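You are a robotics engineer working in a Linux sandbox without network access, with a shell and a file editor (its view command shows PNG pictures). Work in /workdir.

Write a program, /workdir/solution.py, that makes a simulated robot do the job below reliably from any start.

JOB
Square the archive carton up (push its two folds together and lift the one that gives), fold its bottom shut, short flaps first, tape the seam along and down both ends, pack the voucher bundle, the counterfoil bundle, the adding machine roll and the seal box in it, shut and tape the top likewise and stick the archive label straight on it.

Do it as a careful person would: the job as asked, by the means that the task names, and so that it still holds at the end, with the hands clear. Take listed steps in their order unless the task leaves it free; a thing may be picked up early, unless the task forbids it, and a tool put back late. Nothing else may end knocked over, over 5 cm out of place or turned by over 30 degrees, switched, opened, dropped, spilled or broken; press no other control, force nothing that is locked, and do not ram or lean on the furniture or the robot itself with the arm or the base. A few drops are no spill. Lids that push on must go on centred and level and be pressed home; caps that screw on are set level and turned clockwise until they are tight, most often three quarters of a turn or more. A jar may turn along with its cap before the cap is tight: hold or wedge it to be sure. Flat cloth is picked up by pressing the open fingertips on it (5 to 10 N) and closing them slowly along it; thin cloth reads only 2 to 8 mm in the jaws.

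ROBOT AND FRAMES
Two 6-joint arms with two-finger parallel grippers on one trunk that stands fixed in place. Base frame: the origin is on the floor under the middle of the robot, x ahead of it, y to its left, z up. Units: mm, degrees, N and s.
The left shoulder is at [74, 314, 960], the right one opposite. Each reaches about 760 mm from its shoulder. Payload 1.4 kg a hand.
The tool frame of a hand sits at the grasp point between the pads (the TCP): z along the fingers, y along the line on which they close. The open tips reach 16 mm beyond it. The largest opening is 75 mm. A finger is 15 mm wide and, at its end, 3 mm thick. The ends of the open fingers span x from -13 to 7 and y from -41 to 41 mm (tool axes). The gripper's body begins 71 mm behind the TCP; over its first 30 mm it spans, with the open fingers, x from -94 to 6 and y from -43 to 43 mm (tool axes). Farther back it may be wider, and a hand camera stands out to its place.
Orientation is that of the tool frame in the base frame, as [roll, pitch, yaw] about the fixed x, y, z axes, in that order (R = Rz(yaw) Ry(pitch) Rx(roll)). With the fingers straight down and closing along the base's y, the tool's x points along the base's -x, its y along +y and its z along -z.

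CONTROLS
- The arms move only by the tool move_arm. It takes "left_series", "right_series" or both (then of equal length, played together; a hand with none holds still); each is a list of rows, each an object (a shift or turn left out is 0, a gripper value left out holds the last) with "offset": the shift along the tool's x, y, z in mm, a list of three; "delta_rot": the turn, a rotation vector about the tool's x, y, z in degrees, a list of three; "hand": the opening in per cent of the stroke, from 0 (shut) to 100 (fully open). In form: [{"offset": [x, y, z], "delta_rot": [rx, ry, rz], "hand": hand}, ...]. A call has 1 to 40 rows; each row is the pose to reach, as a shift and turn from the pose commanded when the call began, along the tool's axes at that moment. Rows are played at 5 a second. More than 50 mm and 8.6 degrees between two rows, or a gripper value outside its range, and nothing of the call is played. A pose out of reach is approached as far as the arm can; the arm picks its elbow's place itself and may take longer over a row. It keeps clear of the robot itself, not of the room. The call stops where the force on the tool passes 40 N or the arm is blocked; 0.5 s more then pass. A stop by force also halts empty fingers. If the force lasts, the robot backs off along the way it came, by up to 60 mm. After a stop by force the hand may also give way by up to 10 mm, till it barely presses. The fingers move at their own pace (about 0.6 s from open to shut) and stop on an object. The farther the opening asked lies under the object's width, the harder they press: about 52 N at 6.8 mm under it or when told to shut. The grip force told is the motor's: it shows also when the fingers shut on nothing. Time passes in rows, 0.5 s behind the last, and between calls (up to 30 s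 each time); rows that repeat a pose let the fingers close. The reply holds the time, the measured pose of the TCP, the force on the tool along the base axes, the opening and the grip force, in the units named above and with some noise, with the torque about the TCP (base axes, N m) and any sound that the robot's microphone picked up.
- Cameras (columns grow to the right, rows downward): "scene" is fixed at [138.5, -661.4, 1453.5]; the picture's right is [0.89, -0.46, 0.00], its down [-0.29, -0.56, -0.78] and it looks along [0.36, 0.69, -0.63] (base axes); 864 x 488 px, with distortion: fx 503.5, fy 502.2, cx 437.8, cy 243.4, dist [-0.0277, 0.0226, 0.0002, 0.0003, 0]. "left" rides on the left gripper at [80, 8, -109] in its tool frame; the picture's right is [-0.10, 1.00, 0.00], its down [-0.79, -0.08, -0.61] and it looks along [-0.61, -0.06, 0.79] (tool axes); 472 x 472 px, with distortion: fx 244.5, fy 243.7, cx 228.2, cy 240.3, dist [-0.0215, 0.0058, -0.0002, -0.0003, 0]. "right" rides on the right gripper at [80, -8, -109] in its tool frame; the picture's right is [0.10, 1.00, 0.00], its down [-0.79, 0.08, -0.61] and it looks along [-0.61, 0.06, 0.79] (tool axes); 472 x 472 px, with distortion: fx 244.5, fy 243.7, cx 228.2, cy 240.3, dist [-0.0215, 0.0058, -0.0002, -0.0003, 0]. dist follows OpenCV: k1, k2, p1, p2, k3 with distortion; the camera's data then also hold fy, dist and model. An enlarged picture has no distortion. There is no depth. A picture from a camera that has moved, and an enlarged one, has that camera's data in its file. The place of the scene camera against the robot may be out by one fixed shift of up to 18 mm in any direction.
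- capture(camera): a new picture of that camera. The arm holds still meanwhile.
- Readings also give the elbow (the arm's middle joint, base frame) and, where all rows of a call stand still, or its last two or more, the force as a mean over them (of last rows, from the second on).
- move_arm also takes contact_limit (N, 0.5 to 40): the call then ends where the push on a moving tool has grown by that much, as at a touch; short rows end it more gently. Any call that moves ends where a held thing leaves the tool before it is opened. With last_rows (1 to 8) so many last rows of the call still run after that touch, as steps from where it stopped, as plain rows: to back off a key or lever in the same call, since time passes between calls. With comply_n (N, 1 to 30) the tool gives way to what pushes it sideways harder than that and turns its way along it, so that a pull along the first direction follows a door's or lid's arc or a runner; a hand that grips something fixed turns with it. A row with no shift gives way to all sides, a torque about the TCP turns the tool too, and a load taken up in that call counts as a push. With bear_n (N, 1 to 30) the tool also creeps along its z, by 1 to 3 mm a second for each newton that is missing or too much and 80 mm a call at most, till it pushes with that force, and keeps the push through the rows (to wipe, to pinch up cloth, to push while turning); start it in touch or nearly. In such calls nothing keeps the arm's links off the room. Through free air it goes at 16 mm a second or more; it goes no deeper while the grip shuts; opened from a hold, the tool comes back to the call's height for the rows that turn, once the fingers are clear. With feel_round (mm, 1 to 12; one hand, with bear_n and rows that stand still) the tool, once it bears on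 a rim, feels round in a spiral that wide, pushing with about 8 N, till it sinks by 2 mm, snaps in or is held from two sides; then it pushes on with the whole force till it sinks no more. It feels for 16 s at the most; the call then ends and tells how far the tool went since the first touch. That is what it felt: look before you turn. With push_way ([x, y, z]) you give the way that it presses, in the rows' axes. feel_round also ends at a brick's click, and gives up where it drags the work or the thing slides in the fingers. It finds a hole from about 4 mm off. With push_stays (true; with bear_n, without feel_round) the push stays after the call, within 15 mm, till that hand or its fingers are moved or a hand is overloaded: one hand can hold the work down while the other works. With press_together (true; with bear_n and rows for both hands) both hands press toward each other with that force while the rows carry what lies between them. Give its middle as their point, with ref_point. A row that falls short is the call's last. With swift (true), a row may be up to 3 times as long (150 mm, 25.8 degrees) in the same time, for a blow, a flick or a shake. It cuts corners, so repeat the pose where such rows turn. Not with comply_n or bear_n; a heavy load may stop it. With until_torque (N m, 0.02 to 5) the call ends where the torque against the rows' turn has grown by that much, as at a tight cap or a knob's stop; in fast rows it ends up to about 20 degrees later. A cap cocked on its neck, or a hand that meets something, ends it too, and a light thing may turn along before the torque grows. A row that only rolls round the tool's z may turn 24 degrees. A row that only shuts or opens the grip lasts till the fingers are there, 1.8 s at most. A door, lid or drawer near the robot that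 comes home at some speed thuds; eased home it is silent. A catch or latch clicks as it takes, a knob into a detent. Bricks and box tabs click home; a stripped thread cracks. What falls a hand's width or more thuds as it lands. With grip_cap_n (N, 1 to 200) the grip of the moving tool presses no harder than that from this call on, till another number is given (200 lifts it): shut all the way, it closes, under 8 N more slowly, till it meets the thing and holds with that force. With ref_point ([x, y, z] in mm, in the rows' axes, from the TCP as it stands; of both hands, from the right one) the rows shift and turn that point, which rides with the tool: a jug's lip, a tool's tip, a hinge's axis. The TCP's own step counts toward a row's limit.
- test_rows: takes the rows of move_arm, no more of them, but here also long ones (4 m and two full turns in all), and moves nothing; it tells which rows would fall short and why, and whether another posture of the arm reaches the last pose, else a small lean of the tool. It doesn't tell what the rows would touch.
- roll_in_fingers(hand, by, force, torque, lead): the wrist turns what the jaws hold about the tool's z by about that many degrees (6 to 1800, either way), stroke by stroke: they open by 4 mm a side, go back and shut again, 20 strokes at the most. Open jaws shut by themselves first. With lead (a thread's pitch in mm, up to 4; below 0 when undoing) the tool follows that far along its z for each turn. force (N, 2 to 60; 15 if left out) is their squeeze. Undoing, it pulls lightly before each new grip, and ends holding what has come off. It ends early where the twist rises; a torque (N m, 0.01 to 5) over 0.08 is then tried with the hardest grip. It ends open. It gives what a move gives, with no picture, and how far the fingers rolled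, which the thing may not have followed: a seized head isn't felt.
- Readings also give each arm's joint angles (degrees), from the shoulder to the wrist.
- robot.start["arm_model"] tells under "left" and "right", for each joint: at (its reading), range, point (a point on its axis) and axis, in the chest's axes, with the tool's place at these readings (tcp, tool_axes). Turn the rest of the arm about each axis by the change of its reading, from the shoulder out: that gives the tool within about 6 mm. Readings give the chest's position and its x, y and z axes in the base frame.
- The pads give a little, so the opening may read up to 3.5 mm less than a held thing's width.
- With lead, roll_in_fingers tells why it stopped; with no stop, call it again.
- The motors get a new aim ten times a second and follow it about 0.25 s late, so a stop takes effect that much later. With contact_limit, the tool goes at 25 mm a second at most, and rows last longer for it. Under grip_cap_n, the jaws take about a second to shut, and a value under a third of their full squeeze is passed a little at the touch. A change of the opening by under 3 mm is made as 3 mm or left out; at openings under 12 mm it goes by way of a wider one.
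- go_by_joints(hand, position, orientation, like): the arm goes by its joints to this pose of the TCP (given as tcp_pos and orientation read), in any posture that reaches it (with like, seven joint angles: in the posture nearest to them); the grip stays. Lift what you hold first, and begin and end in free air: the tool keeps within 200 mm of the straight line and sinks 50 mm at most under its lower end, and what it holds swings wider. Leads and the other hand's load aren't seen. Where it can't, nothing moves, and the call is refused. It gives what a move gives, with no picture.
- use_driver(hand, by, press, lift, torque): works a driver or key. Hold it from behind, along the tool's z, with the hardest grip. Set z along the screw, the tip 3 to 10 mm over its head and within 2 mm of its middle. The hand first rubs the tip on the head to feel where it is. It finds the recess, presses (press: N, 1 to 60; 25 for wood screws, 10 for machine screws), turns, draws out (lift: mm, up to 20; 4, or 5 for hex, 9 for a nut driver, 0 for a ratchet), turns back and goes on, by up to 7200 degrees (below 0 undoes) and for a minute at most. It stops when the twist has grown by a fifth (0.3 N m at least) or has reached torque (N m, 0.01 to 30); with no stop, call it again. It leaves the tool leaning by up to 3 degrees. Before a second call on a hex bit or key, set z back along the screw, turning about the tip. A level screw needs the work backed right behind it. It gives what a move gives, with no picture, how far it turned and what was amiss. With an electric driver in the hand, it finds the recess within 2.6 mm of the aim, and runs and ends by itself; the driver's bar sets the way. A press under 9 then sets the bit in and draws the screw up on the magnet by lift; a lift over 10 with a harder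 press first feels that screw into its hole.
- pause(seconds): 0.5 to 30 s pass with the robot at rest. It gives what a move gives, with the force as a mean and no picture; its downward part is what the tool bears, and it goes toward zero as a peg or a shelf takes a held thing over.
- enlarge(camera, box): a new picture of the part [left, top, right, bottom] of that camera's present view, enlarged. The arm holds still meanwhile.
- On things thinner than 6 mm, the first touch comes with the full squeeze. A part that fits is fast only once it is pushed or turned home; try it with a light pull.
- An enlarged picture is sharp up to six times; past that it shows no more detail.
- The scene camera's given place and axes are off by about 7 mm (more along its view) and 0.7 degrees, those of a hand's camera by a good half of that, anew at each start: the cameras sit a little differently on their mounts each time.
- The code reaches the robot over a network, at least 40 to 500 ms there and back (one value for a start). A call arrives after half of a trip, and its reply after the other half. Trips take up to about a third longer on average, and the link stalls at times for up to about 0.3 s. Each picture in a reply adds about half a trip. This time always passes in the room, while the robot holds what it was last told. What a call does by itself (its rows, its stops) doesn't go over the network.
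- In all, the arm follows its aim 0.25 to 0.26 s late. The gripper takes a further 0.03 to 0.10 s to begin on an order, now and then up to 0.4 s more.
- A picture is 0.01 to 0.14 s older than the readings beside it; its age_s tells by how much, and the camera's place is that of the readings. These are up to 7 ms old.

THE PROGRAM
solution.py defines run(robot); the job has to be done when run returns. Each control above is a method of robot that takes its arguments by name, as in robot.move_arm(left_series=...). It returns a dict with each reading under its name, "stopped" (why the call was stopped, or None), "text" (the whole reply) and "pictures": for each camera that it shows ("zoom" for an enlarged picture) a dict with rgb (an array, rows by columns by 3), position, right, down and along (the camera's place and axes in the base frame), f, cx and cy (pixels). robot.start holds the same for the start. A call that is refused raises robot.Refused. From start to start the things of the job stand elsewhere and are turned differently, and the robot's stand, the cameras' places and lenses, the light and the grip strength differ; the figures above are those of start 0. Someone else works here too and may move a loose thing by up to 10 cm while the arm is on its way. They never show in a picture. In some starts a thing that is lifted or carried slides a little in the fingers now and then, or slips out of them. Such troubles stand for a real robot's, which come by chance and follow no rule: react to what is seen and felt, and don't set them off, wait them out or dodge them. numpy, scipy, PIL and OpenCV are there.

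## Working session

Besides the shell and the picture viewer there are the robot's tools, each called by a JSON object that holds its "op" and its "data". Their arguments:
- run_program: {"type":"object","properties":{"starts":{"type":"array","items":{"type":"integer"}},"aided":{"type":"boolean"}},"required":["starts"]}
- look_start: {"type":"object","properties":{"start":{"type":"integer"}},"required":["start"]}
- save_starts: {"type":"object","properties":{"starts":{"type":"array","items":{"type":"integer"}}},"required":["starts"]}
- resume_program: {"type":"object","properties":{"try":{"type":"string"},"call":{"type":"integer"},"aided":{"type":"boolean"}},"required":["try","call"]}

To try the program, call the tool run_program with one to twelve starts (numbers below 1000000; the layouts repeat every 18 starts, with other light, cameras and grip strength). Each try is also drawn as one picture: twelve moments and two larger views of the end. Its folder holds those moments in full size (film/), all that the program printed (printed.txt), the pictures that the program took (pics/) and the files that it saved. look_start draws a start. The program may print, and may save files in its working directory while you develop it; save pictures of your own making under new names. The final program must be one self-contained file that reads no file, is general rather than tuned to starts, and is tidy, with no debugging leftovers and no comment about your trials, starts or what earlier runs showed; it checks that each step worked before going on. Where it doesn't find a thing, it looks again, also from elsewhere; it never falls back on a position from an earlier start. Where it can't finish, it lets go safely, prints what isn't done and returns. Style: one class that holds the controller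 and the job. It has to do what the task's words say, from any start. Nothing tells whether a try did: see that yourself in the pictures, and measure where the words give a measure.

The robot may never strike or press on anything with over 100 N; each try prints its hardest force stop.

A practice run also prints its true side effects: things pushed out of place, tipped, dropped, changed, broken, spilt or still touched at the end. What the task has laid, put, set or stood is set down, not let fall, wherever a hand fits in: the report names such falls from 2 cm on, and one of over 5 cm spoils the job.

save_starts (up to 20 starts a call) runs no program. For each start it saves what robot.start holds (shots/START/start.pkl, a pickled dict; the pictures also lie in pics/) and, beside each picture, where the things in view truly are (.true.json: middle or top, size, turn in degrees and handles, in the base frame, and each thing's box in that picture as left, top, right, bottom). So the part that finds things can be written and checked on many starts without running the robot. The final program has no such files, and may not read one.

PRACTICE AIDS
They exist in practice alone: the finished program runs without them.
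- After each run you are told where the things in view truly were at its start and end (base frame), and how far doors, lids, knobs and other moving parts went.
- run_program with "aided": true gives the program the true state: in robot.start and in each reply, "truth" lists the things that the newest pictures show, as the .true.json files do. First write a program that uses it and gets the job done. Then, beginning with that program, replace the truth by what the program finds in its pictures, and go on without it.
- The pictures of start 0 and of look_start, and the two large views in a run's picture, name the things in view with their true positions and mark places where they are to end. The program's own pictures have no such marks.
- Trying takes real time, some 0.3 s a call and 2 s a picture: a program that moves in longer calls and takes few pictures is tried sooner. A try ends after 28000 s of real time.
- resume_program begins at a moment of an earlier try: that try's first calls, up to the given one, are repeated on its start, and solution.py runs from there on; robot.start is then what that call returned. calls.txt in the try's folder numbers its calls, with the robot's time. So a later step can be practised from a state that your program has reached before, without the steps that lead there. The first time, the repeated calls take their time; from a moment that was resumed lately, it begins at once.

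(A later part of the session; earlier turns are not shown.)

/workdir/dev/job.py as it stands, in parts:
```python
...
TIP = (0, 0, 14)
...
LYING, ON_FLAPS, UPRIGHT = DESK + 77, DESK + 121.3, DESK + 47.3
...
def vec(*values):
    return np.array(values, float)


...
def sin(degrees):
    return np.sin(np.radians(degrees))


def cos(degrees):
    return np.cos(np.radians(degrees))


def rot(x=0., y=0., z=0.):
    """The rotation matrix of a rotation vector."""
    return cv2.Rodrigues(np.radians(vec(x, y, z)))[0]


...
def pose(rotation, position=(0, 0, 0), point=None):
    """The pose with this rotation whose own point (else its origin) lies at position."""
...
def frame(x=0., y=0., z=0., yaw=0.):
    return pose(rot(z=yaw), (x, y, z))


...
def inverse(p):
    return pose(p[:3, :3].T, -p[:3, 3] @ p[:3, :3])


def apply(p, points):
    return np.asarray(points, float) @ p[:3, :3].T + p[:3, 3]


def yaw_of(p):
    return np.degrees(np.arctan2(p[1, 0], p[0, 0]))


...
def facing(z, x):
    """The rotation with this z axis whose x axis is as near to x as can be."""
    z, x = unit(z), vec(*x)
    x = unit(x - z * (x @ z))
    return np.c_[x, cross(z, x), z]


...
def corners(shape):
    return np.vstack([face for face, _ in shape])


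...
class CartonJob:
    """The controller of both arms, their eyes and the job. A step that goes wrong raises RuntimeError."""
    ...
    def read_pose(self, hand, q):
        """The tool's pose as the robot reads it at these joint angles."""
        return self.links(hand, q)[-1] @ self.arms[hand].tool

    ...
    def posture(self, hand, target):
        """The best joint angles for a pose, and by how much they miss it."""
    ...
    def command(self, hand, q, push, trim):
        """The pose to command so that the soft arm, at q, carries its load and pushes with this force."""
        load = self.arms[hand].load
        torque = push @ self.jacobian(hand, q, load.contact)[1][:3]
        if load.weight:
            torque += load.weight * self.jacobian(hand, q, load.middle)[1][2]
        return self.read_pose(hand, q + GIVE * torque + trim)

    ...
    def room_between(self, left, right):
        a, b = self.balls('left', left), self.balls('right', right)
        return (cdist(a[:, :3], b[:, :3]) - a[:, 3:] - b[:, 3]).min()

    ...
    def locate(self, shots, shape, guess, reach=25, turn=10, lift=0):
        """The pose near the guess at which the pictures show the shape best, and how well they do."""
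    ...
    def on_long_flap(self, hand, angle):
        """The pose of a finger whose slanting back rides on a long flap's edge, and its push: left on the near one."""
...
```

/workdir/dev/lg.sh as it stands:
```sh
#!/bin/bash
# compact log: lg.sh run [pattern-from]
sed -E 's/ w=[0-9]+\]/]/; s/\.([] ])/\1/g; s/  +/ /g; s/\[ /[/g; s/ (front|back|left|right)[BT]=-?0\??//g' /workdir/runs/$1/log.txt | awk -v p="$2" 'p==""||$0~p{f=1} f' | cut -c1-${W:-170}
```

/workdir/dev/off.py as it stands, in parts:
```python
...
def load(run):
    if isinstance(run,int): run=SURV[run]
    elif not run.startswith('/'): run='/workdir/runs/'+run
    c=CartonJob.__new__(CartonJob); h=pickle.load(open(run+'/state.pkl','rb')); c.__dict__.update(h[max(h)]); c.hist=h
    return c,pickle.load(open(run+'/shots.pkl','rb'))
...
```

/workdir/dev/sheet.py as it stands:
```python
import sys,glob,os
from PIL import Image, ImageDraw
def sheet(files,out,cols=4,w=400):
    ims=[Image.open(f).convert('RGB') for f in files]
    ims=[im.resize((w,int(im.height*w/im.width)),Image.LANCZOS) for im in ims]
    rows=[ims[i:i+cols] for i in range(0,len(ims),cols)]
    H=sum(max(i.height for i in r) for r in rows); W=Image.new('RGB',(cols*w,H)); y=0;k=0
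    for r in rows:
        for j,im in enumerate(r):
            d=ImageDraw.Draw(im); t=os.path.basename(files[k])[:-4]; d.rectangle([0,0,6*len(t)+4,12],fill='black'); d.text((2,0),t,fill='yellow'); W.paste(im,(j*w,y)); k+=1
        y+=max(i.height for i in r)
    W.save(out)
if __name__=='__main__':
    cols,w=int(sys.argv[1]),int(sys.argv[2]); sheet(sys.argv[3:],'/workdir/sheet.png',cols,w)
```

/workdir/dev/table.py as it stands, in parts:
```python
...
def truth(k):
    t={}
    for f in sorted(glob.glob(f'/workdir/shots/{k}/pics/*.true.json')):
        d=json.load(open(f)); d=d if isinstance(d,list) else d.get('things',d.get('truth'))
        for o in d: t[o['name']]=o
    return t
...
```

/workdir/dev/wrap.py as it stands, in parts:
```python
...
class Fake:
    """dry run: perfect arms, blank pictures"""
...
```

```bash
cd /workdir; W=210 bash dev/lg.sh 095_start110 "MARK fold_bottom" | head -52; cat dev/dry2.py
```

```text
[80 t=196] MARK fold_bottom
[81 t=203] travel approach 7s l p[458 124 985] q[16 25 77 62 54 -70] dq1 r p[458 -184 982] q[7 26 76 71 52 -78] dq1
[82 t=205] fold_short_flaps:1213 l p[460 100 984] lag[-1 -6 -2] F[-0 2 -0] o0 d6 r p[458 -156 982] lag[1 5 -0] F[-3 -1 -0] o0 d5
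[82 t=205] carton [386.0, -25.0, 871.0] -90.0 90 82 backB=1 backW=89 frontT=1? leftB=3 leftW=90 rightB=2 rightW=90
[83 t=206] fold:1207 l p[458 79 980] lag[1 -5 -0] F[2 5 1] o0 d20 r p[458 -133 980] lag[0 2 -1] F[1 -3 3] o0 d17
[83 t=206] carton [386.0, -25.0, 871.0] -90.0 90 83 backB=1 backW=89 frontT=1? leftB=23 leftW=90 rightB=22 rightW=90
[84 t=208] fold:1207 l p[457 55 962] lag[2 -3 4] F[0 4 3] o0 d20 r p[458 -109 961] lag[1 -1 6] F[3 -3 4] o0 d16
[84 t=208] carton [385.0, -25.0, 871.0] -90.0 90 84 backB=1 backW=89 frontT=1? leftB=53 leftW=90 rightB=53 rightW=90
[85 t=210] fold:1207 l p[457 45 940] lag[2 -8 7] F[1 2 4] o0 d21 r p[457 -100 940] lag[2 7 7] F[2 -1 4] o0 d17
[85 t=210] carton [385.0, -25.0, 871.0] -90.0 90 85 backB=1 backW=89 frontT=1? leftB=83 leftW=90 rightB=80 rightW=90
[86 t=211] fold:1207 l p[454 35 917] lag[4 -5 10] F[-1 -1 4] o0 d23 r p[456 -94 916] lag[3 7 11] F[1 1 4] o0 d17
[86 t=211] carton [385.0, -25.0, 871.0] -90.0 90 86 backB=1 backW=89 frontT=1? leftB=108 leftW=90 rightB=107 rightW=90
[87 t=213] fold:1207 l p[458 37 898] lag[1 -3 1] F[-1 -0 1] o0 d20 r p[459 -94 899] lag[-0 3 0] F[-1 1 2] o0 d18
[87 t=213] carton [385.0, -25.0, 871.0] -90.0 90 87 backB=1 backW=89 frontT=1? leftB=125 leftW=90 rightB=124 rightW=90
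[88 t=214] fold:1207 l p[459 50 883] lag[-0 -5 0] F[2 -3 2] o0 d18 r p[458 -106 884] lag[0 4 -1] F[2 4 2] o0 d17
[88 t=214] carton [385.0, -25.0, 871.0] -90.0 90 88 backB=1 backW=89 frontT=1? leftB=144 leftW=90 rightB=143 rightW=90
[89 t=218] fold:1207 l p[458 63 872] lag[1 -4 2] F[1 -2 1] o0 d18 r p[457 -119 873] lag[1 3 1] F[0 2 0] o0 d17
[89 t=218] carton [385.0, -25.0, 871.0] -90.0 90 89 backB=1? backW=89 frontT=1 leftB=161 leftW=90 rightB=159 rightW=90
[90 t=222] fold_short_flaps:1217 l p[457 95 1012] lag[2 1 3] F[-3 1 -2] o0 d3 r p[459 -152 1013] lag[-0 -0 1] F[2 1 0] o0 d1
[90 t=222] carton [385.0, -25.0, 871.0] -90.0 90 90 backB=1 backW=89 frontT=1? leftB=91 leftW=90 rightB=91 rightW=90
[91 t=224] travel attempt 2s l p[369 141 1068] q[16 -9 104 46 58 -35] dq1 r p[370 -200 1069] q[4 -7 100 57 50 -45] dq1
[94 t=224] score 0.48 0 from guess [0.8 0.2]
[94 t=224] FOUND carton 0 [461 -27.8 871.3] -0.2 err [-0 -2.8] -0.2 age 0
[94 t=224] carton [385.0, -25.0, 871.0] -90.0 90 94 backB=1 backW=89 frontT=1? leftB=91 leftW=90 rightB=91 rightW=90
[95 t=231] travel approach 7s l p[348 -30 1010] q[32 17 96 34 50 43] dq0 r p[563 -40 1005] q[21 29 80 21 54 -66] dq0
[96 t=233] plough:1235 l p[358 -34 997] lag[1 3 -10] F[-0 0 3] o0 d11 r p[559 -37 991] lag[-5 2 -8] F[3 -0 3] o0 d10
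[96 t=233] carton [386.0, -28.0, 871.0] -90.0 90 96 backB=1 backW=88 frontB=1 frontT=1 leftB=91 leftW=91 rightB=91 rightW=91
[97 t=234] plough:1238 l p[380 -33 991] lag[-2 2 -7] F[-4 1 5] o0 d34 r p[538 -37 986] lag[-4 2 -6] F[5 0 5] o0 d60
[97 t=234] carton [386.0, -28.0, 871.0] -90.0 90 97 backB=15 backW=88 frontB=17 frontT=1 leftB=91 leftW=91 rightB=91 rightW=91
[98 t=236] plough:1238 l p[402 -33 980] lag[-3 2 -4] F[-3 0 4] o0 d35 r p[519 -37 978] lag[-5 2 -8] F[3 -2 8] o0 d66
[98 t=236] carton [386.0, -28.0, 871.0] -90.0 90 98 backB=32 backW=88 frontB=36 frontT=1 leftB=91 leftW=91 rightB=91 rightW=91
[99 t=238] plough:1238 l p[421 -33 962] lag[-4 2 -2] F[-3 -0 3] o0 d30 r p[495 -36 954] lag[0 1 2] F[2 -1 5] o0 d51
[99 t=238] carton [388.0, -28.0, 871.0] -90.0 90 99 backB=58 backT=1 backW=88 frontB=54 leftB=91 leftW=91 rightB=91 rightW=91
[100 t=239] plough:1238 l p[425 -32 957] lag[2 8 -11] F[-3 -2 7] o0 d45 r p[494 -37 949] lag[-7 -4 -7] F[2 2 7] o0 d63
[100 t=239] carton [388.0, -28.0, 871.0] -90.0 90 100 backB=63 backT=2 backW=88 frontB=60 leftB=91 leftW=91 rightB=91 rightW=91
[101 t=241] plough:1238 l p[428 -29 941] lag[7 9 -5] F[-1 -3 6] o0 d49 r p[491 -39 945] lag[-10 -6 -11] F[2 2 6] o0 d78
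[101 t=241] carton [387.0, -27.0, 871.0] -90.0 90 101 backB=69 backW=88 frontB=79 leftB=91 leftW=91 rightB=91 rightW=91
[102 t=242] STOP move_arm stopped in row 2 (right hand): the arm was blocked (hand on something outside); the commanded pose is now the measured one
[102 t=242] l p [426.2 -32.8 948.7] lag [0 0 0] 0.0 F [-0.8 -0.4 2 ] op 0.0
[102 t=242] r p [493 -38.1 950.4] lag [0 0 0] 0.0 F [0.7 1 0.6] op 0.0
[102 t=242] plough:1238 l p[426 -33 949] lag[0 0 0] F[-1 -0 2] o0 d0 r p[493 -38 950] lag[0 0 0] F[1 1 1] o0 d0
[102 t=242] carton [388.0, -30.0, 871.0] -89.0 90 102 backB=66 backW=88 frontB=71 leftB=91 leftW=91 rightB=91 rightW=91
[102 t=242] TROUBLE RuntimeError: stopped in row 2 (right hand): the arm was blocked (hand on something outside); the commanded pose is now the measured one [('fold_long_flaps', 1245), ('plough', 1238), ('move'
[103 t=244] let_go:1010 l p[426 -33 949] lag[-0 -0 0] F[-1 -0 3] o0 d0
[103 t=244] carton [388.0, -30.0, 871.0] -89.0 90 103 backB=66 backW=88 frontB=71 leftB=91 leftW=91 rightB=91 rightW=91
[104 t=246] let_go:1014 l p[421 -5 1006] lag[-3 -3 20] F[1 0 -0] o0 d21
[104 t=246] carton [388.0, -19.0, 871.0] -90.0 90 104 backB=66 backW=92 frontB=61 leftB=91 leftW=87 rightB=91 rightW=87
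[105 t=248] let_go:1010 r p[493 -39 950] lag[-0 1 0] F[1 0 2] o0 d1
[105 t=248] carton [388.0, -19.0, 871.0] -90.0 90 105 backB=66 backW=92 frontB=61 leftB=91 leftW=87 rightB=91 rightW=87
[106 t=250] let_go:1014 r p[467 -67 1004] lag[4 4 19] F[-0 -1 -2] o0 d20
[106 t=250] carton [361.0, -54.0, 871.0] -80.0 90 106 backB=41 backW=92 frontB=44 leftB=91 leftW=87 rightB=91 rightW=87
[109 t=256] travel attempt 6s l p[369 144 1065] q[16 -9 104 47 58 -35] dq0 r p[370 -201 1066] q[4 -8 101 57 50 -45] dq0
"""dry run over layouts: no vision, reports misses and clearances per step"""
from off import *
import json
def layout(i):
    T={}
    for f in glob.glob(f'/workdir/shots/{i}/pics/*.true.json'):
        d=json.load(open(f)); d=d if isinstance(d,list) else d.get('things',d)
        for t in d: T[t['name']]=t
    T.setdefault('archive carton',dict(centre=[530,140],yaw=-90)); return T
FOOT={0:675,1:672,3:608,4:704,5:656,7:665,8:625,9:660,13:622,14:607,15:714,16:648}
class Dry(CartonJob):
    def __init__(s,i):
        super().__init__(Fake(i)); s.T=layout(i); s.i=i; s.rep={}; s.step=''
        for a in s.arms.values(): a.flex=0
    def tp(s,n,z,d=90): return frame(*s.T[n]['centre'][:2],z,s.T[n]['yaw']+d)
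    def survey(s):
        s.add_obstacle('deck', frame(), ((-150, -500, 600), (150, 500, 890)))
        s.travel(vec(*SURVEY[-1]),vec(*SURVEY[-1]),SHUT); return [None]*20
    def calibrate(s,shots): return LEAFLET
    def level(s,*a): pass
    def capture(s,h): return None
    def enlarge(s,*a): return []
    def locate(s,shots,shape,guess,*a):
        if shape is LABEL_SHAPE: return (guess if s.step=='stick_label' else s.tp('archive label',840)),1
        if shape is LEAFLET_SHAPE: return pose(LEAFLET[:3,:3],(FOOT.get(s.i,s.T['archive label']['centre'][0]+240)+80,-100,880)),1
        n=[n for n,g in GOODS.items() if shape[0][1]==g[1]][0]; return s.tp(n,762,90*(n=='seal box')),1
    def search(s,shots,options,turn):
        guess=options[0][1]
        if options[0][0] is FLAT_SHAPE and 'carton' not in s.places: guess=s.tp('archive carton',750)
        return 1,0,guess
    def hide_behind_carton(s,*a): pass
    def tape_marks(s): return [[1]]
    def gun_in_hand(s,b): return b
    def grip(s,hand,opening,cap=200):
        super().grip(hand,opening,cap); f=sys._getframe(1)
        if opening==0: s.robot.op[hand]=s.arms[hand].opening=f.f_locals.get('width',{'take_gun':21}.get(f.f_code.co_name,3))
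        return s.arms[hand].opening
    def worst(s,key,v,info):
        f=sys._getframe(2)
        while f.f_code.co_name in('move','press','approach','roll','play','plan','travel','fold','<dictcomp>'): f=f.f_back
        k=(f.f_code.co_name,key)
        if v>s.rep.get(k,(-1e9,))[0]: s.rep[k]=(v,info,f.f_lineno)
    def plan(s,ways,*a):
        rows=super().plan(ways,*a)
        for h in rows: s.worst('turn '+h[0],apart(s.true_pose(h,rows[h][-1]),ways[h][-1])[1],'')
        return rows
    def play(s,rows,**o):
        for i in range(1,len(next(iter(rows.values()))),2):
            B=both(lambda h:s.balls(h,rows[h][i] if h in rows else s.arms[h].goal_q)); O=s.obstacles
            for h in rows:
                for n in O:
                    s.obstacles={n:O[n]}; b=B[h]
                    if n in('carton','desk','label') or n=='gun' and h=='right' or n in GOODS and s.step=='pack' or 'board' in n and s.step in('pack','tape_bottom','tape_top'): b=b[2*len(FINGER)+(n=='carton')*len(PALM):]
                    s.worst(h[0]+' hits '+n.split()[0],-s.clearance(b),'')
            s.obstacles={}; s.worst('arms',-s.clearance(B['left'][16:],B['right']),''); s.obstacles=O
        super().play(rows,**o)
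        for h in rows: s.robot.q[h]=s.arms[h].q=s.arms[h].goal_q.copy()
for i in map(int,sys.argv[1:]):
    c=Dry(i); t=time.time()
    for name,step in c.steps():
        c.step=step.__name__
        try: step()
        except RuntimeError as e:
            f=traceback.extract_tb(e.__traceback__); print('  FAIL',name,e,[(x.name,x.lineno) for x in f[1:3]])
            a=c.arms['right']; a.load=NO_LOAD; c.obstacles.pop('carton',0); c.obstacles['carton']=(frame(0,0,0),vec(1,1,1))
    print(i,'t %.0f cpu %.0f'%(c.robot.t,time.time()-t),'flat',c.places['flat'][:2,3].round(),'work',c.places['work'][:2,3].round(),' | '.join('%s %s %.0f'%(*k,v[0]) for k,v in c.rep.items() if v[0]>(4 if 'turn' in k[1] else -2)))
```

```bash
cd /workdir; cat dev/off.py | head -30; cat > /tmp/comp.py <<'E'
import sys; sys.path.insert(0,'/workdir/dev')
from wrap import *
c=CartonJob(Fake(16))
for a in c.arms.values(): a.flex=1
for cx,cy,cz in ((465,-30,UPRIGHT),(465,-30,ON_FLAPS),(420,10,UPRIGHT)):
  c.places['carton']=frame(cx,cy,cz)
  pl,fl=c.on_long_flap('left',90); ql,_=c.posture('left',pl)
  pr,fr=c.on_long_flap('right',90); tip=apply(pr,TIP)
  def d(h,q,f): return (c.command(h,q,vec(*f),np.zeros(6))-c.read_pose(h,q))[:3,3]
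  print(cx,cy,cz,'left',ql,d('left',ql,(0,0,-1)),d('left',ql,(1,0,0)))
  for a in (35,20,10,0,-10):
    for b in (50,40,30,20):
      p=pose(rot(y=-a)@facing((0,sin(b),-cos(b)),(0,-1,0)),tip,TIP); q,m=c.posture('right',p)
      c.arms['left'].opening=c.arms['right'].opening=0
      print(' ',a,b,q.round(),m.round(),'z',d('right',q,(0,0,-1)),'x',d('right',q,(-1,0,0)),'room %.0f'%c.room_between(ql,q))
E
cd /tmp/dry 2>/dev/null || mkdir -p /tmp/dry; cd /tmp/dry; python /tmp/comp.py
```

```text
"""offline helpers"""
import sys,glob; sys.path.insert(0,'/workdir/dev')
from wrap import *
SURV={int(f.split('start')[1]):f for f in glob.glob('/workdir/runs/07[34]_start*')}
class NoRobot:
    start=None
def load(run):
    if isinstance(run,int): run=SURV[run]
    elif not run.startswith('/'): run='/workdir/runs/'+run
    c=CartonJob.__new__(CartonJob); h=pickle.load(open(run+'/state.pkl','rb')); c.__dict__.update(h[max(h)]); c.hist=h
    return c,pickle.load(open(run+'/shots.pkl','rb'))
def show(ims,cols=2,out='/workdir/sheet.png',w=None):
    if w: ims=[cv2.resize(i,(w,int(i.shape[0]*w/i.shape[1])),interpolation=cv2.INTER_AREA) for i in ims]
    ims=[np.dstack([i]*3) if i.ndim==2 else i for i in ims]
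    H=max(i.shape[0] for i in ims); W=max(i.shape[1] for i in ims)
    ims=[np.pad(i,((0,H-i.shape[0]),(0,W-i.shape[1]),(0,0))) for i in ims]
    while len(ims)%cols: ims.append(ims[0]*0)
    cv2.imwrite(out,np.vstack([np.hstack(ims[i:i+cols]) for i in range(0,len(ims),cols)])[:,:,::-1].astype(np.uint8))
def draw(shot,pts,k=1,col=(255,0,255),im=None,gamma=.7):
    if im is None: im=cv2.resize((255*(shot.rgb/255.)**gamma).astype(np.uint8),None,fx=k,fy=k,interpolation=cv2.INTER_CUBIC)
    for u in project(shot,np.reshape(pts,(-1,3))):
        if abs(u).max()<2000: cv2.circle(im,(int(round(u[0]*k+(k-1)/2)),int(round(u[1]*k+(k-1)/2))),1,col,-1)
    return im
def pics(run,pick,k=1,cols=3,w=472,shape=None,p=None):
    c,shots=load(run); S=[s for s in shots if pick(s)]
    ims=[]
    for s in S:
        pts=np.zeros((0,3))
        if shape is not None: pts=apply(p,samples(shape,apply(inverse(p),s.pose[:3,3]),6)[0][:,:3])
        im=draw(s,pts,k); cv2.putText(im,f'{s.camera} {s.n}',(5,20),0,.6,(255,255,0),1); ims.append(im)
465 -30 797.3 left [24.1 45.9 84.  23.  45.2 34.8] [-0.9  1.9 -5.4] [5.4 0.9 1. ]
  35 50 [ 24.  26. 123. -21.  56. -67.] [0. 0.] z [-3.9 -2.3 -7.2] x [-5.3  1.4 -3.8] room 22
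  35 40 [ 28.  25. 120. -14.  69. -66.] [0. 0.] z [-4.2 -2.5 -7.1] x [-5.2  1.  -4.1] room 17
  35 30 [ 33.  25. 116.  -6.  81. -63.] [0. 0.] z [-4.2 -2.5 -6.8] x [-5.   0.6 -4.2] room 10
  35 20 [ 37.  27. 110.   2.  93. -61.] [0. 0.] z [-4.  -2.2 -6.2] x [-4.7  0.2 -3.9] room -6
  20 50 [ 22.  29. 109.   1.  51. -63.] [0. 0.] z [-3.4 -2.3 -6.1] x [-6.   1.1 -3.3] room 26
  20 40 [ 26.  29. 105.  10.  62. -63.] [0. 0.] z [-3.6 -2.4 -5.9] x [-6.1  0.7 -3.6] room 20
  20 30 [ 30.  30.  99.  18.  73. -61.] [0. 0.] z [-3.6 -2.3 -5.5] x [-6.1  0.3 -3.6] room 7
  20 20 [ 33.  33.  92.  26.  84. -59.] [0. 0.] z [-3.4 -1.9 -5.1] x [-5.9 -0.  -3.4] room -9
  10 50 [ 20.  34.  98.  16.  47. -62.] [0. 0.] z [-2.7 -2.2 -5.5] x [-6.2  0.9 -2.7] room 28
  10 40 [ 24.  34.  93.  25.  57. -62.] [0. 0.] z [-2.9 -2.2 -5.2] x [-6.4  0.6 -2.9] room 22
  10 30 [ 28.  36.  86.  34.  68. -60.] [0. 0.] z [-2.9 -2.  -4.8] x [-6.5  0.2 -2.9] room 10
  10 20 [ 31.  40.  77.  42.  78. -59.] [0. 0.] z [-2.7 -1.6 -4.4] x [-6.4 -0.1 -2.6] room -6
  0 50 [ 19.  40.  86.  32.  43. -61.] [0. 0.] z [-2.  -2.1 -5. ] x [-6.2  0.8 -2. ] room 30
  0 40 [ 23.  42.  78.  41.  53. -62.] [0. 0.] z [-2.  -2.  -4.6] x [-6.5  0.5 -2. ] room 25
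  0 30 [ 26.  45.  70.  50.  63. -61.] [0. 0.] z [-1.9 -1.7 -4.2] x [-6.6  0.2 -1.9] room 10
  0 20 [ 29.  50.  59.  60.  72. -59.] [0. 0.] z [-1.7 -1.3 -3.9] x [-6.5  0.  -1.7] room -7
  -10 50 [ 18.  48.  71.  48.  40. -62.] [0. 0.] z [-1.2 -1.9 -4.8] x [-5.8  0.7 -1.2] room 33
  -10 40 [ 21.  51.  61.  59.  49. -62.] [0. 0.] z [-1.1 -1.8 -4.3] x [-6.2  0.5 -1.1] room 27
  -10 30 [ 24.  57.  47.  70.  59. -62.] [0. 0.] z [-0.9 -1.4 -4. ] x [-6.3  0.3 -0.9] room 11
  -10 20 [ 28.  63.  35.  78.  67. -60.] [0. 2.] z [-0.8 -1.  -3.7] x [-6.3  0.2 -0.8] room -5
465 -30 871.3 left [24.1 39.8 76.7 36.3 45.2 34.8] [-0.4  1.6 -5.6] [5.  1.1 0.5]
  35 50 [ 24.  16. 117.  -5.  56. -67.] [0. 0.] z [-3.4 -2.1 -7.6] x [-4.8  1.6 -3.3] room 22
  35 40 [ 28.  15. 113.   2.  69. -66.] [0. 0.] z [-3.7 -2.3 -7.5] x [-4.7  1.2 -3.6] room 18
  35 30 [ 33.  17. 108.  10.  81. -63.] [0. 0.] z [-3.7 -2.2 -7.1] x [-4.5  0.8 -3.7] room 10
  35 20 [ 37.  20. 101.  18.  93. -61.] [0. 0.] z [-3.5 -1.8 -6.5] x [-4.3  0.5 -3.4] room -5
  20 50 [ 22.  22. 101.  17.  51. -63.] [0. 0.] z [-2.8 -2.1 -6.3] x [-5.5  1.3 -2.8] room 27
  20 40 [ 26.  22.  96.  25.  62. -63.] [0. 0.] z [-3.1 -2.1 -6.1] x [-5.6  0.9 -3. ] room 21
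  20 30 [ 30.  25.  89.  33.  73. -61.] [0. 0.] z [-3.1 -1.9 -5.7] x [-5.6  0.6 -3. ] room 8
  20 20 [ 33.  29.  81.  41.  84. -59.] [0. 0.] z [-2.9 -1.5 -5.2] x [-5.4  0.2 -2.9] room -8
  10 50 [ 20.  28.  90.  31.  47. -62.] [0. 0.] z [-2.2 -2.  -5.6] x [-5.7  1.1 -2.1] room 29
  10 40 [ 24.  29.  83.  40.  57. -62.] [0. 0.] z [-2.3 -2.  -5.3] x [-6.   0.8 -2.3] room 23
  10 30 [ 28.  33.  74.  49.  68. -60.] [0. 0.] z [-2.3 -1.7 -4.9] x [-6.   0.5 -2.3] room 11
  10 20 [ 31.  38.  64.  58.  78. -59.] [0. 0.] z [-2.1 -1.2 -4.5] x [-5.9  0.2 -2.1] room -5
  0 50 [ 19.  35.  76.  46.  43. -61.] [0. 0.] z [-1.4 -1.9 -5.1] x [-5.7  1.  -1.4] room 31
  0 40 [ 23.  38.  66.  56.  53. -62.] [0. 0.] z [-1.4 -1.8 -4.7] x [-6.   0.7 -1.4] room 26
  0 30 [ 26.  44.  55.  66.  63. -61.] [0. 0.] z [-1.3 -1.4 -4.3] x [-6.1  0.4 -1.3] room 11
  0 20 [ 29.  52.  39.  78.  72. -59.] [0. 0.] z [-1.  -0.9 -3.9] x [-6.1  0.2 -1. ] room -6
  -10 50 [ 18.  45.  59.  63.  40. -62.] [0. 0.] z [-0.7 -1.7 -4.8] x [-5.4  0.9 -0.6] room 33
  -10 40 [ 21.  51.  44.  75.  49. -62.] [0. 0.] z [-0.5 -1.5 -4.3] x [-5.7  0.7 -0.5] room 28
  -10 30 [ 24.  55.  35.  81.  58. -60.] [0. 3.] z [-0.5 -1.3 -4. ] x [-5.9  0.5 -0.5] room 13
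  -10 20 [ 27.  54.  35.  81.  67. -59.] [1. 8.] z [-0.8 -1.  -3.9] x [-6.1  0.4 -0.8] room -1
420 10 797.3 left [ 21.5  35.5 102.5  17.2  44.2  31.5] [-0.9  1.8 -4.6] [5.3 0.5 0.9]
  35 50 [ 33.  23. 129. -27.  63. -60.] [0. 0.] z [-3.8 -2.8 -7.3] x [-5.3  1.2 -3.7] room 22
  35 40 [ 37.  22. 125. -18.  76. -59.] [0. 0.] z [-3.9 -3.  -7. ] x [-5.1  0.8 -3.9] room 17
  35 30 [ 42.  23. 119.  -8.  87. -57.] [0. 0.] z [-3.8 -2.9 -6.5] x [-4.8  0.5 -3.8] room 10
  35 20 [ 45.  26. 112.   2.  98. -54.] [0. 0.] z [-3.5 -2.5 -5.9] x [-4.5  0.2 -3.5] room -6
  20 50 [ 30.  25. 117.  -7.  56. -56.] [0. 0.] z [-3.4 -2.8 -6.2] x [-6.1  0.8 -3.3] room 26
  20 40 [ 34.  25. 112.   4.  67. -55.] [0. 0.] z [-3.5 -2.8 -5.9] x [-6.1  0.5 -3.5] room 20
  20 30 [ 38.  27. 105.  14.  77. -54.] [0. 0.] z [-3.4 -2.7 -5.4] x [-5.9  0.1 -3.4] room 7
  20 20 [ 41.  31.  96.  24.  87. -52.] [0. 0.] z [-3.1 -2.2 -4.9] x [-5.7 -0.1 -3.1] room -9
  10 50 [ 28.  28. 108.   6.  51. -54.] [0. 0.] z [-2.8 -2.6 -5.5] x [-6.4  0.7 -2.8] room 28
  10 40 [ 32.  29. 101.  17.  61. -54.] [0. 0.] z [-2.9 -2.6 -5.1] x [-6.5  0.3 -2.9] room 23
  10 30 [ 35.  32.  93.  28.  71. -53.] [0. 0.] z [-2.8 -2.4 -4.7] x [-6.4  0.  -2.8] room 10
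  10 20 [ 39.  37.  83.  39.  80. -51.] [0. 0.] z [-2.5 -1.9 -4.2] x [-6.2 -0.2 -2.5] room -5
  0 50 [ 26.  34.  97.  20.  46. -52.] [0. 0.] z [-2.1 -2.4 -5. ] x [-6.4  0.6 -2.1] room 30
  0 40 [ 30.  36.  89.  32.  56. -53.] [0. 0.] z [-2.1 -2.3 -4.6] x [-6.6  0.2 -2.1] room 25
  0 30 [ 33.  39.  80.  43.  65. -53.] [0. 0.] z [-1.9 -2.  -4.2] x [-6.6 -0.  -1.9] room 10
  0 20 [ 36.  45.  68.  54.  74. -52.] [0. 0.] z [-1.6 -1.5 -3.8] x [-6.5 -0.2 -1.6] room -6
  -10 50 [ 25.  40.  86.  34.  42. -52.] [0. 0.] z [-1.4 -2.1 -4.7] x [-6.2  0.5 -1.4] room 32
  -10 40 [ 28.  43.  75.  46.  51. -54.] [0. 0.] z [-1.3 -2.  -4.3] x [-6.4  0.2 -1.2] room 27
  -10 30 [ 31.  49.  63.  59.  59. -54.] [0. 0.] z [-1.  -1.7 -3.9] x [-6.5  0.  -1. ] room 11
  -10 20 [ 34.  56.  47.  72.  68. -54.] [0. 0.] z [-0.6 -1.1 -3.6] x [-6.4 -0.  -0.7] room -6
```

```bash
cd /workdir; grep -l "held thing left" runs/*/log.txt runs/*/printed.txt 2>/dev/null; grep -n -A14 "held thing left" runs/085_start69/log.txt | cut -c1-220 | head -40; cat runs/094_start132/printed.txt | cut -c1-200; ls runs/094_start132 runs/094_start132/film
```

```text
runs/080_start16/log.txt
runs/084_start36/log.txt
runs/085_start69/log.txt
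runs/091_start75/log.txt
runs/091_start83/log.txt
runs/093_start96/log.txt
runs/080_start16/printed.txt
runs/084_start36/printed.txt
runs/085_start69/printed.txt
runs/091_start75/printed.txt
runs/091_start83/printed.txt
runs/093_start96/printed.txt
runs/094_start112/printed.txt
runs/094_start121/printed.txt
runs/094_start132/printed.txt
166:[140 t=276 w=580] STOP move_arm stopped in row 1 (right hand): the held thing left the tool; the commanded pose is now the measured one
167-[140 t=276 w=580]  l p [336.5 377.6 954.6] lag [0. 0. 0.] 0.0 F [-0.4 -0.2 -0.9] op 0.0
168-[140 t=276 w=580]  r p [ 569.9 -312.2  945. ] lag [0. 0. 0.] 0.0 F [ 1.4 -0.5  1.2] op 0.0
169:[140 t=276 w=580] TROUBLE RuntimeError: stopped in row 1 (right hand): the held thing left the tool; the commanded pose is now the measured one [('lay_tape', 1396), ('travel', 628), ('play', 557)]
170-[146 t=282 w=591] score 0.47 1 from guess [0.8 0.5]
171-[146 t=282 w=591] FOUND carton 1 [459.6 -24.3 871.3] 60.2 err [-4.1  7.5] -1.8 age 0
172-[146 t=282 w=591]  carton [428.0, -99.0, 871.0] -28.0 90 146 backB=51 backT=0? backW=92 frontB=51 frontT=0 leftB=91 leftT=0 leftW=87 rightB=91? rightT=0? rightW=87
173-[149 t=290 w=599] score 0.26 0 from guess [ 8.6 10.7]
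174-[152 t=294 w=606] score 0.24 0 from guess [141.    1.2]
175-[155 t=297 w=611] score 0.25 0 from guess [133.3  13.2]
176-[158 t=300 w=615] score 0.27 0 from guess [139.1   9.5]
177-[158 t=300 w=615] TROUBLE RuntimeError: the gun is not to be seen [('take_gun', 1370), ('hover', 1264), ('find', 40)]
178-[161 t=304 w=621] score 0.26 0 from guess [81.1 23.7]
179-[164 t=309 w=628] score 0.24 0 from guess [85.2  6.2]
180-[167 t=312 w=632] score 0.27 0 from guess [99.1 14.7]
181-[170 t=315 w=637] score 0.26 0 from guess [100.8  14.9]
182-[170 t=315 w=637] TROUBLE RuntimeError: the gun is not to be seen [('take_gun', 1370), ('hover', 1264), ('find', 40)]
183-[173 t=319 w=642] score 0.28 0 from guess [ 2.7 10.6]
Trouble: stopped in row 7 (right hand): the held thing left the tool; the commanded pose is now the measured one
Trouble: the fingers landed on the gun
Trouble: the fingers landed on the gun
Could not tape its bottom: the fingers landed on the gun. Not done: tape its bottom, turn it over, pack the goods, fold its top shut, tape its top, stick the label on
runs/094_start132:
calls.txt
film
film.png
pics
printed.txt
solution.py

runs/094_start132/film:
00_0s.png
01_22s.png
02_34s.png
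03_81s.png
04_98s.png
05_111s.png
06_130s.png
07_154s.png
08_188s.png
09_224s.png
10_249s.png
11_280s.png
```

```bash
cd /workdir; cat > /tmp/lab.py <<'E'
import sys; sys.path.insert(0,'/workdir/dev')
from off import *
for run in sorted(glob.glob('/workdir/runs/093_start*'))+['/workdir/runs/095_start123']:
    try: c,shots=load(run); F=pickle.load(open(run+'/finds.pkl','rb'))
    except Exception as e: print(run,e); continue
    for n,ns,options,turn,r in F:
        if len(options[0][0])==1 and n>100 and len(ns)==2:
            S=[s for s in shots if s.n==ns[0]]
            p,sc=c.locate(S,LABEL_SHAPE,r[2],16,3,14); p0,s0=c.locate(S,LABEL_SHAPE,r[2],6,3,0)
            print(run[-12:],n,'%.2f'%r[0],'one cam %.2f'%s0,(inverse(r[2])@p0)[:3,3],'lift %.2f'%sc,(inverse(r[2])@p)[:3,3]); break
E
python /tmp/lab.py; grep -h HELD runs/093_start*/log.txt
```

```text
093_start102 403 0.84 one cam 0.79 [ 0.4 -0.8  0. ] lift 0.79 [ 0.8 -0.8 -0.4]
/093_start69 441 0.74 one cam 0.73 [-4.1  0.4  0. ] lift 0.76 [ 2.3 -1.9 -4.5]
/093_start81 413 0.82 one cam 0.76 [-0.8  0.   0. ] lift 0.77 [ 1.5 -0.8 -1.5]
/093_start85 501 0.78 one cam 0.72 [ 0.8 -0.   0. ] lift 0.72 [ 1.9 -0.4 -0.8]
/093_start86 414 0.81 one cam 0.76 [-0.4  0.8  0. ] lift 0.76 [ 0.4  0.4 -0.4]
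/093_start90 462 0.77 one cam 0.79 [ 0.  -1.9  0. ] lift 0.79 [ 0.4 -1.9 -0.4]
/093_start91 416 0.78 one cam 0.75 [-2.3  0.   0. ] lift 0.77 [-0.  -1.1 -1.9]
/workdir/runs/093_start94 [Errno 2] No such file or directory: '/workdir/runs/093_start94/shots.pkl'
/093_start96 436 0.82 one cam 0.77 [-0.4 -0.   0. ] lift 0.79 [ 3.  -1.1 -2.6]
095_start123 433 0.67 one cam 0.67 [0. 0. 0.] lift 0.80 [ 8.4 -2.7 -5.6]
[410 t=755 w=1234] HELD [ -2.9 -10.8  65. ] [  0.  -17.4  98.5]
[448 t=854 w=1332] HELD [ -5.3 -10.4  62.8] [  0.8 -17.4  98.5]
[420 t=726 w=1218] HELD [ -2.5 -10.7  64.7] [ -0.8 -17.4  98.5]
[508 t=1040 w=1557] HELD [ -6.1 -10.3  62.2] [  0.8 -17.4  98.5]
[421 t=758 w=1234] HELD [ -2.5 -10.6  63.9] [  0.8 -17.4  98.5]
[469 t=895 w=1397] HELD [ -7.1 -10.3  62.2] [  0.  -17.4  98.5]
[423 t=766 w=1230] HELD [-4.4 -9.4 57.6] [  0.8 -17.4  98.5]
[443 t=904 w=1382] HELD [ -5.  -10.8  65. ] [ -0.8 -17.4  98.5]
```

```bash
cd /workdir; ls runs/085_start69/pics | sed -n '30,60p' | tr '\n' ' '; echo; ls runs/094_start132/pics | tail -24 | tr '\n' ' '; grep -i "gun" runs/085_start69/printed.txt runs/094_start132/printed.txt | cut -c1-250; cat > /tmp/lab.py <<'E'
import sys; sys.path.insert(0,'/workdir/dev')
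from off import *
for run in sorted(glob.glob('/workdir/runs/093_start*'))[:6]+['/workdir/runs/095_start123']:
    try: c,shots=load(run); F=pickle.load(open(run+'/finds.pkl','rb'))
    except Exception as e: continue
    out=[]
    for n,ns,options,turn,r in F:
        sh=options[0][0]
        if n>100 and len(ns)<=2 and len(options)==1 and np.ptp(corners(sh),axis=0)[1]<150 and len(sh)>1:
            S=[s for s in shots if s.n==ns[0]]
            p,sc=c.locate(S,sh,r[2],16,3*(turn>0),14)
            out.append('%d %.2f>%.2f %s'%(len(sh),r[0],sc,(p-r[2])[:3,3].round().astype(int)))
    print(run[-8:],' | '.join(out))
E
python /tmp/lab.py
```

```text
023_right.png 026_left.json 026_left.png 027_right.json 027_right.png 028_zoom.json 028_zoom.png 029_zoom.json 029_zoom.png 031_left.json 031_left.png 032_right.json 032_right.png 035_left.json 035_left.png 036_right.json 036_right.png 039_left.json 039_left.png 040_right.json 040_right.png 041_zoom.json 041_zoom.png 054_left.json 054_left.png 055_right.json 055_right.png 056_zoom.json 056_zoom.png 069_left.json 069_left.png 
142_zoom.json 142_zoom.png 144_right.json 144_right.png 145_zoom.json 145_zoom.png 153_right.json 153_right.png 157_right.json 157_right.png 158_zoom.json 158_zoom.png 160_right.json 160_right.png 161_zoom.json 161_zoom.png 170_right.json 170_right.png 171_zoom.json 171_zoom.png 180_right.json 180_right.png 181_zoom.json 181_zoom.png runs/085_start69/printed.txt:Trouble: the gun is not to be seen
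runs/085_start69/printed.txt:Trouble: the gun is not to be seen
runs/085_start69/printed.txt:Trouble: the gun is not to be seen
runs/085_start69/printed.txt:FAIL in tape_bottom RuntimeError('the gun is not to be seen')
runs/094_start132/printed.txt:Trouble: the fingers landed on the gun
runs/094_start132/printed.txt:Trouble: the fingers landed on the gun
runs/094_start132/printed.txt:Could not tape its bottom: the fingers landed on the gun. Not done: tape its bottom, turn it over, pack the goods, fold its top shut, tape its top, stick the label on
start102 7 0.53>0.47 [-1  0  2] | 5 0.58>0.60 [0 0 2] | 5 0.54>0.50 [ 0  0 -2] | 17 0.72>0.67 [0 1 2] | 5 0.42>0.42 [ 0  0 -1] | 7 0.52>0.46 [-1  0  2]
_start69 7 0.41>0.42 [0 0 0] | 5 0.56>0.60 [0 0 4] | 5 0.60>0.57 [0 1 2] | 5 0.56>0.56 [ 0 -3  2] | 17 0.64>0.65 [ 0 -1  2] | 5 0.42>0.45 [ -1  -1 -14] | 5 0.48>0.46 [-1  0  3] | 7 0.47>0.41 [ 0  1 -1]
_start81 7 0.51>0.49 [0 0 0] | 5 0.60>0.62 [ 1  1 -4] | 5 0.52>0.54 [ 0 -1  2] | 17 0.70>0.68 [ 0  0 -2] | 5 0.42>0.45 [ 1  0 -3] | 7 0.52>0.49 [ 0 -1  1]
_start85 7 0.48>0.46 [ 0 -1 -1] | 7 0.49>0.46 [0 0 0] | 5 0.46>0.46 [0 0 2] | 5 0.56>0.50 [ 0  1 -5] | 17 0.60>0.58 [ 0  0 -1] | 5 0.40>0.42 [  3  -2 -15] | 7 0.50>0.47 [0 0 1]
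_start86 7 0.52>0.46 [ 0 -3  4] | 5 0.53>0.54 [ 0  0 -3] | 5 0.49>0.53 [ 0 -3 -5] | 17 0.61>0.62 [ 0 -2 -3] | 5 0.43>0.43 [0 0 1] | 7 0.51>0.46 [ 0 -2  3]
_start90 7 0.50>0.46 [ 0  0 -2] | 5 0.57>0.61 [0 0 1] | 5 0.51>0.59 [0 0 2] | 5 0.58>0.61 [0 0 1] | 5 0.42>0.48 [ 2  0 -7] | 5 0.38>0.50 [0 1 1] | 5 0.47>0.47 [ 2  6 -6] | 5 0.38>0.50 [0 2 2] | 5 0.49>0.47 [ 2  6 -5] | 17 0.64>0.66 [0 0 1] | 5 0.41>0.45 [ 6 -1  0] | 7 0.49>0.46 [0 0 1]
start123 7 0.48>0.49 [ 0  0 -1] | 5 0.61>0.60 [0 0 1] | 5 0.53>0.52 [  3  -1 -12] | 5 0.49>0.50 [ 1 -1 -2] | 17 0.66>0.64 [ 1  1 -3] | 5 0.52>0.48 [0 0 0] | 7 0.47>0.47 [ 0  0 -1]
```

```bash
cd /workdir; ls runs/085_start69/pics | grep -E "^1(2|3|4|5)[0-9].*png" | tr '\n' ' '; python dev/sheet.py 3 500 runs/085_start69/pics/147_right.png runs/085_start69/pics/148_zoom.png runs/085_start69/pics/153_right.png runs/094_start132/pics/157_right.png runs/094_start132/pics/158_zoom.png runs/094_start132/pics/153_right.png 2>&1 | tail -2
```

```text
126_left.png 127_right.png 128_zoom.png 142_left.png 143_right.png 144_zoom.png 153_left.png 154_right.png 155_zoom.png 158_right.png 159_zoom.png     fp = builtins.open(filename, "rb")
FileNotFoundError: [Errno 2] No such file or directory: 'runs/085_start69/pics/147_right.png'
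```

```bash
cd /workdir; ls runs/085_start69/pics | grep -E "^1(5|6|7)[0-9].*png" | tr '\n' ' '; python dev/sheet.py 3 500 runs/085_start69/pics/158_right.png runs/085_start69/pics/159_zoom.png runs/085_start69/pics/128_zoom.png runs/094_start132/pics/157_right.png runs/094_start132/pics/158_zoom.png runs/094_start132/pics/153_right.png 2>&1 | tail -2
```

```text
153_left.png 154_right.png 155_zoom.png 158_right.png 159_zoom.png 171_left.png 172_right.png 173_zoom.png 175_right.png 176_zoom.png 178_right.png 179_zoom.png 
```

View /workdir/sheet.png

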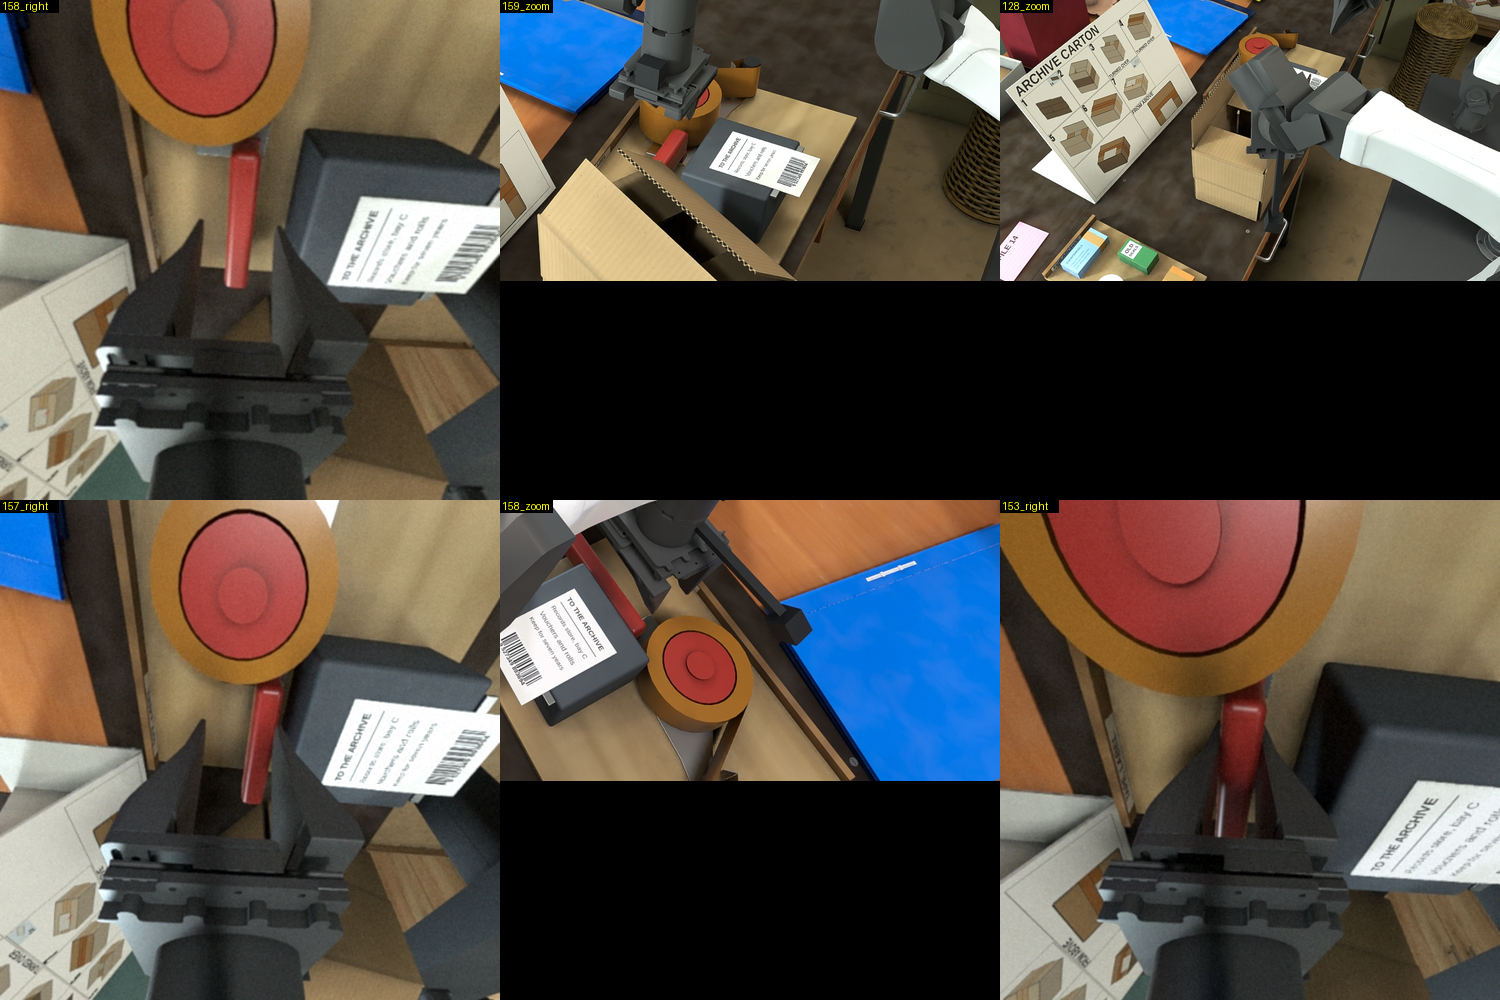

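```bash
cd /workdir; python dev/sheet.py 3 450 runs/085_start69/pics/175_right.png runs/085_start69/pics/176_zoom.png runs/085_start69/pics/178_right.png 2>&1 | tail -2; python - <<'E'
import sys; sys.path.insert(0,'/workdir/dev')
from off import *
c,shots=load('085_start69')
for s in shots:
    if 'red tape gun' in s.truth and s.n in (14,15,16,130,131,132,133,148,149,151,152): t=s.truth['red tape gun']; print(s.n,{k:t[k] for k in t if k in('centre','yaw','tilt','n','size')})
print(c.places['feeder'][:3,3],yaw_of(c.places['feeder']))
E
```

```text
14 {'centre': [589.0, -365.0, 791.0], 'size': [307.0, 125.0, 58.0], 'yaw': -91.0, 'tilt': 0, 'n': 14}
15 {'centre': [589.0, -365.0, 791.0], 'size': [307.0, 125.0, 58.0], 'yaw': -91.0, 'tilt': 0, 'n': 15}
16 {'centre': [589.0, -365.0, 791.0], 'size': [307.0, 125.0, 58.0], 'yaw': -91.0, 'tilt': 0, 'n': 16}
130 {'centre': [589.0, -365.0, 791.0], 'size': [307.0, 125.0, 58.0], 'yaw': -91.0, 'tilt': 0, 'n': 27}
132 {'centre': [589.0, -365.0, 791.0], 'size': [307.0, 125.0, 58.0], 'yaw': -91.0, 'tilt': 0, 'n': 132}
133 {'centre': [589.0, -365.0, 791.0], 'size': [307.0, 125.0, 58.0], 'yaw': -91.0, 'tilt': 0, 'n': 133}
148 {'centre': [581.0, -322.0, 833.0], 'size': [307.0, 125.0, 58.0], 'yaw': -55.0, 'tilt': 38, 'n': 148}
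149 {'centre': [581.0, -322.0, 833.0], 'size': [307.0, 125.0, 58.0], 'yaw': -55.0, 'tilt': 38, 'n': 149}
151 {'centre': [583.0, -327.0, 832.0], 'size': [307.0, 125.0, 58.0], 'yaw': -58.0, 'tilt': 36, 'n': 151}
152 {'centre': [583.0, -327.0, 832.0], 'size': [307.0, 125.0, 58.0], 'yaw': -58.0, 'tilt': 36, 'n': 152}
[ 434.9 -287.2  750. ] -0.6523669607434657
```

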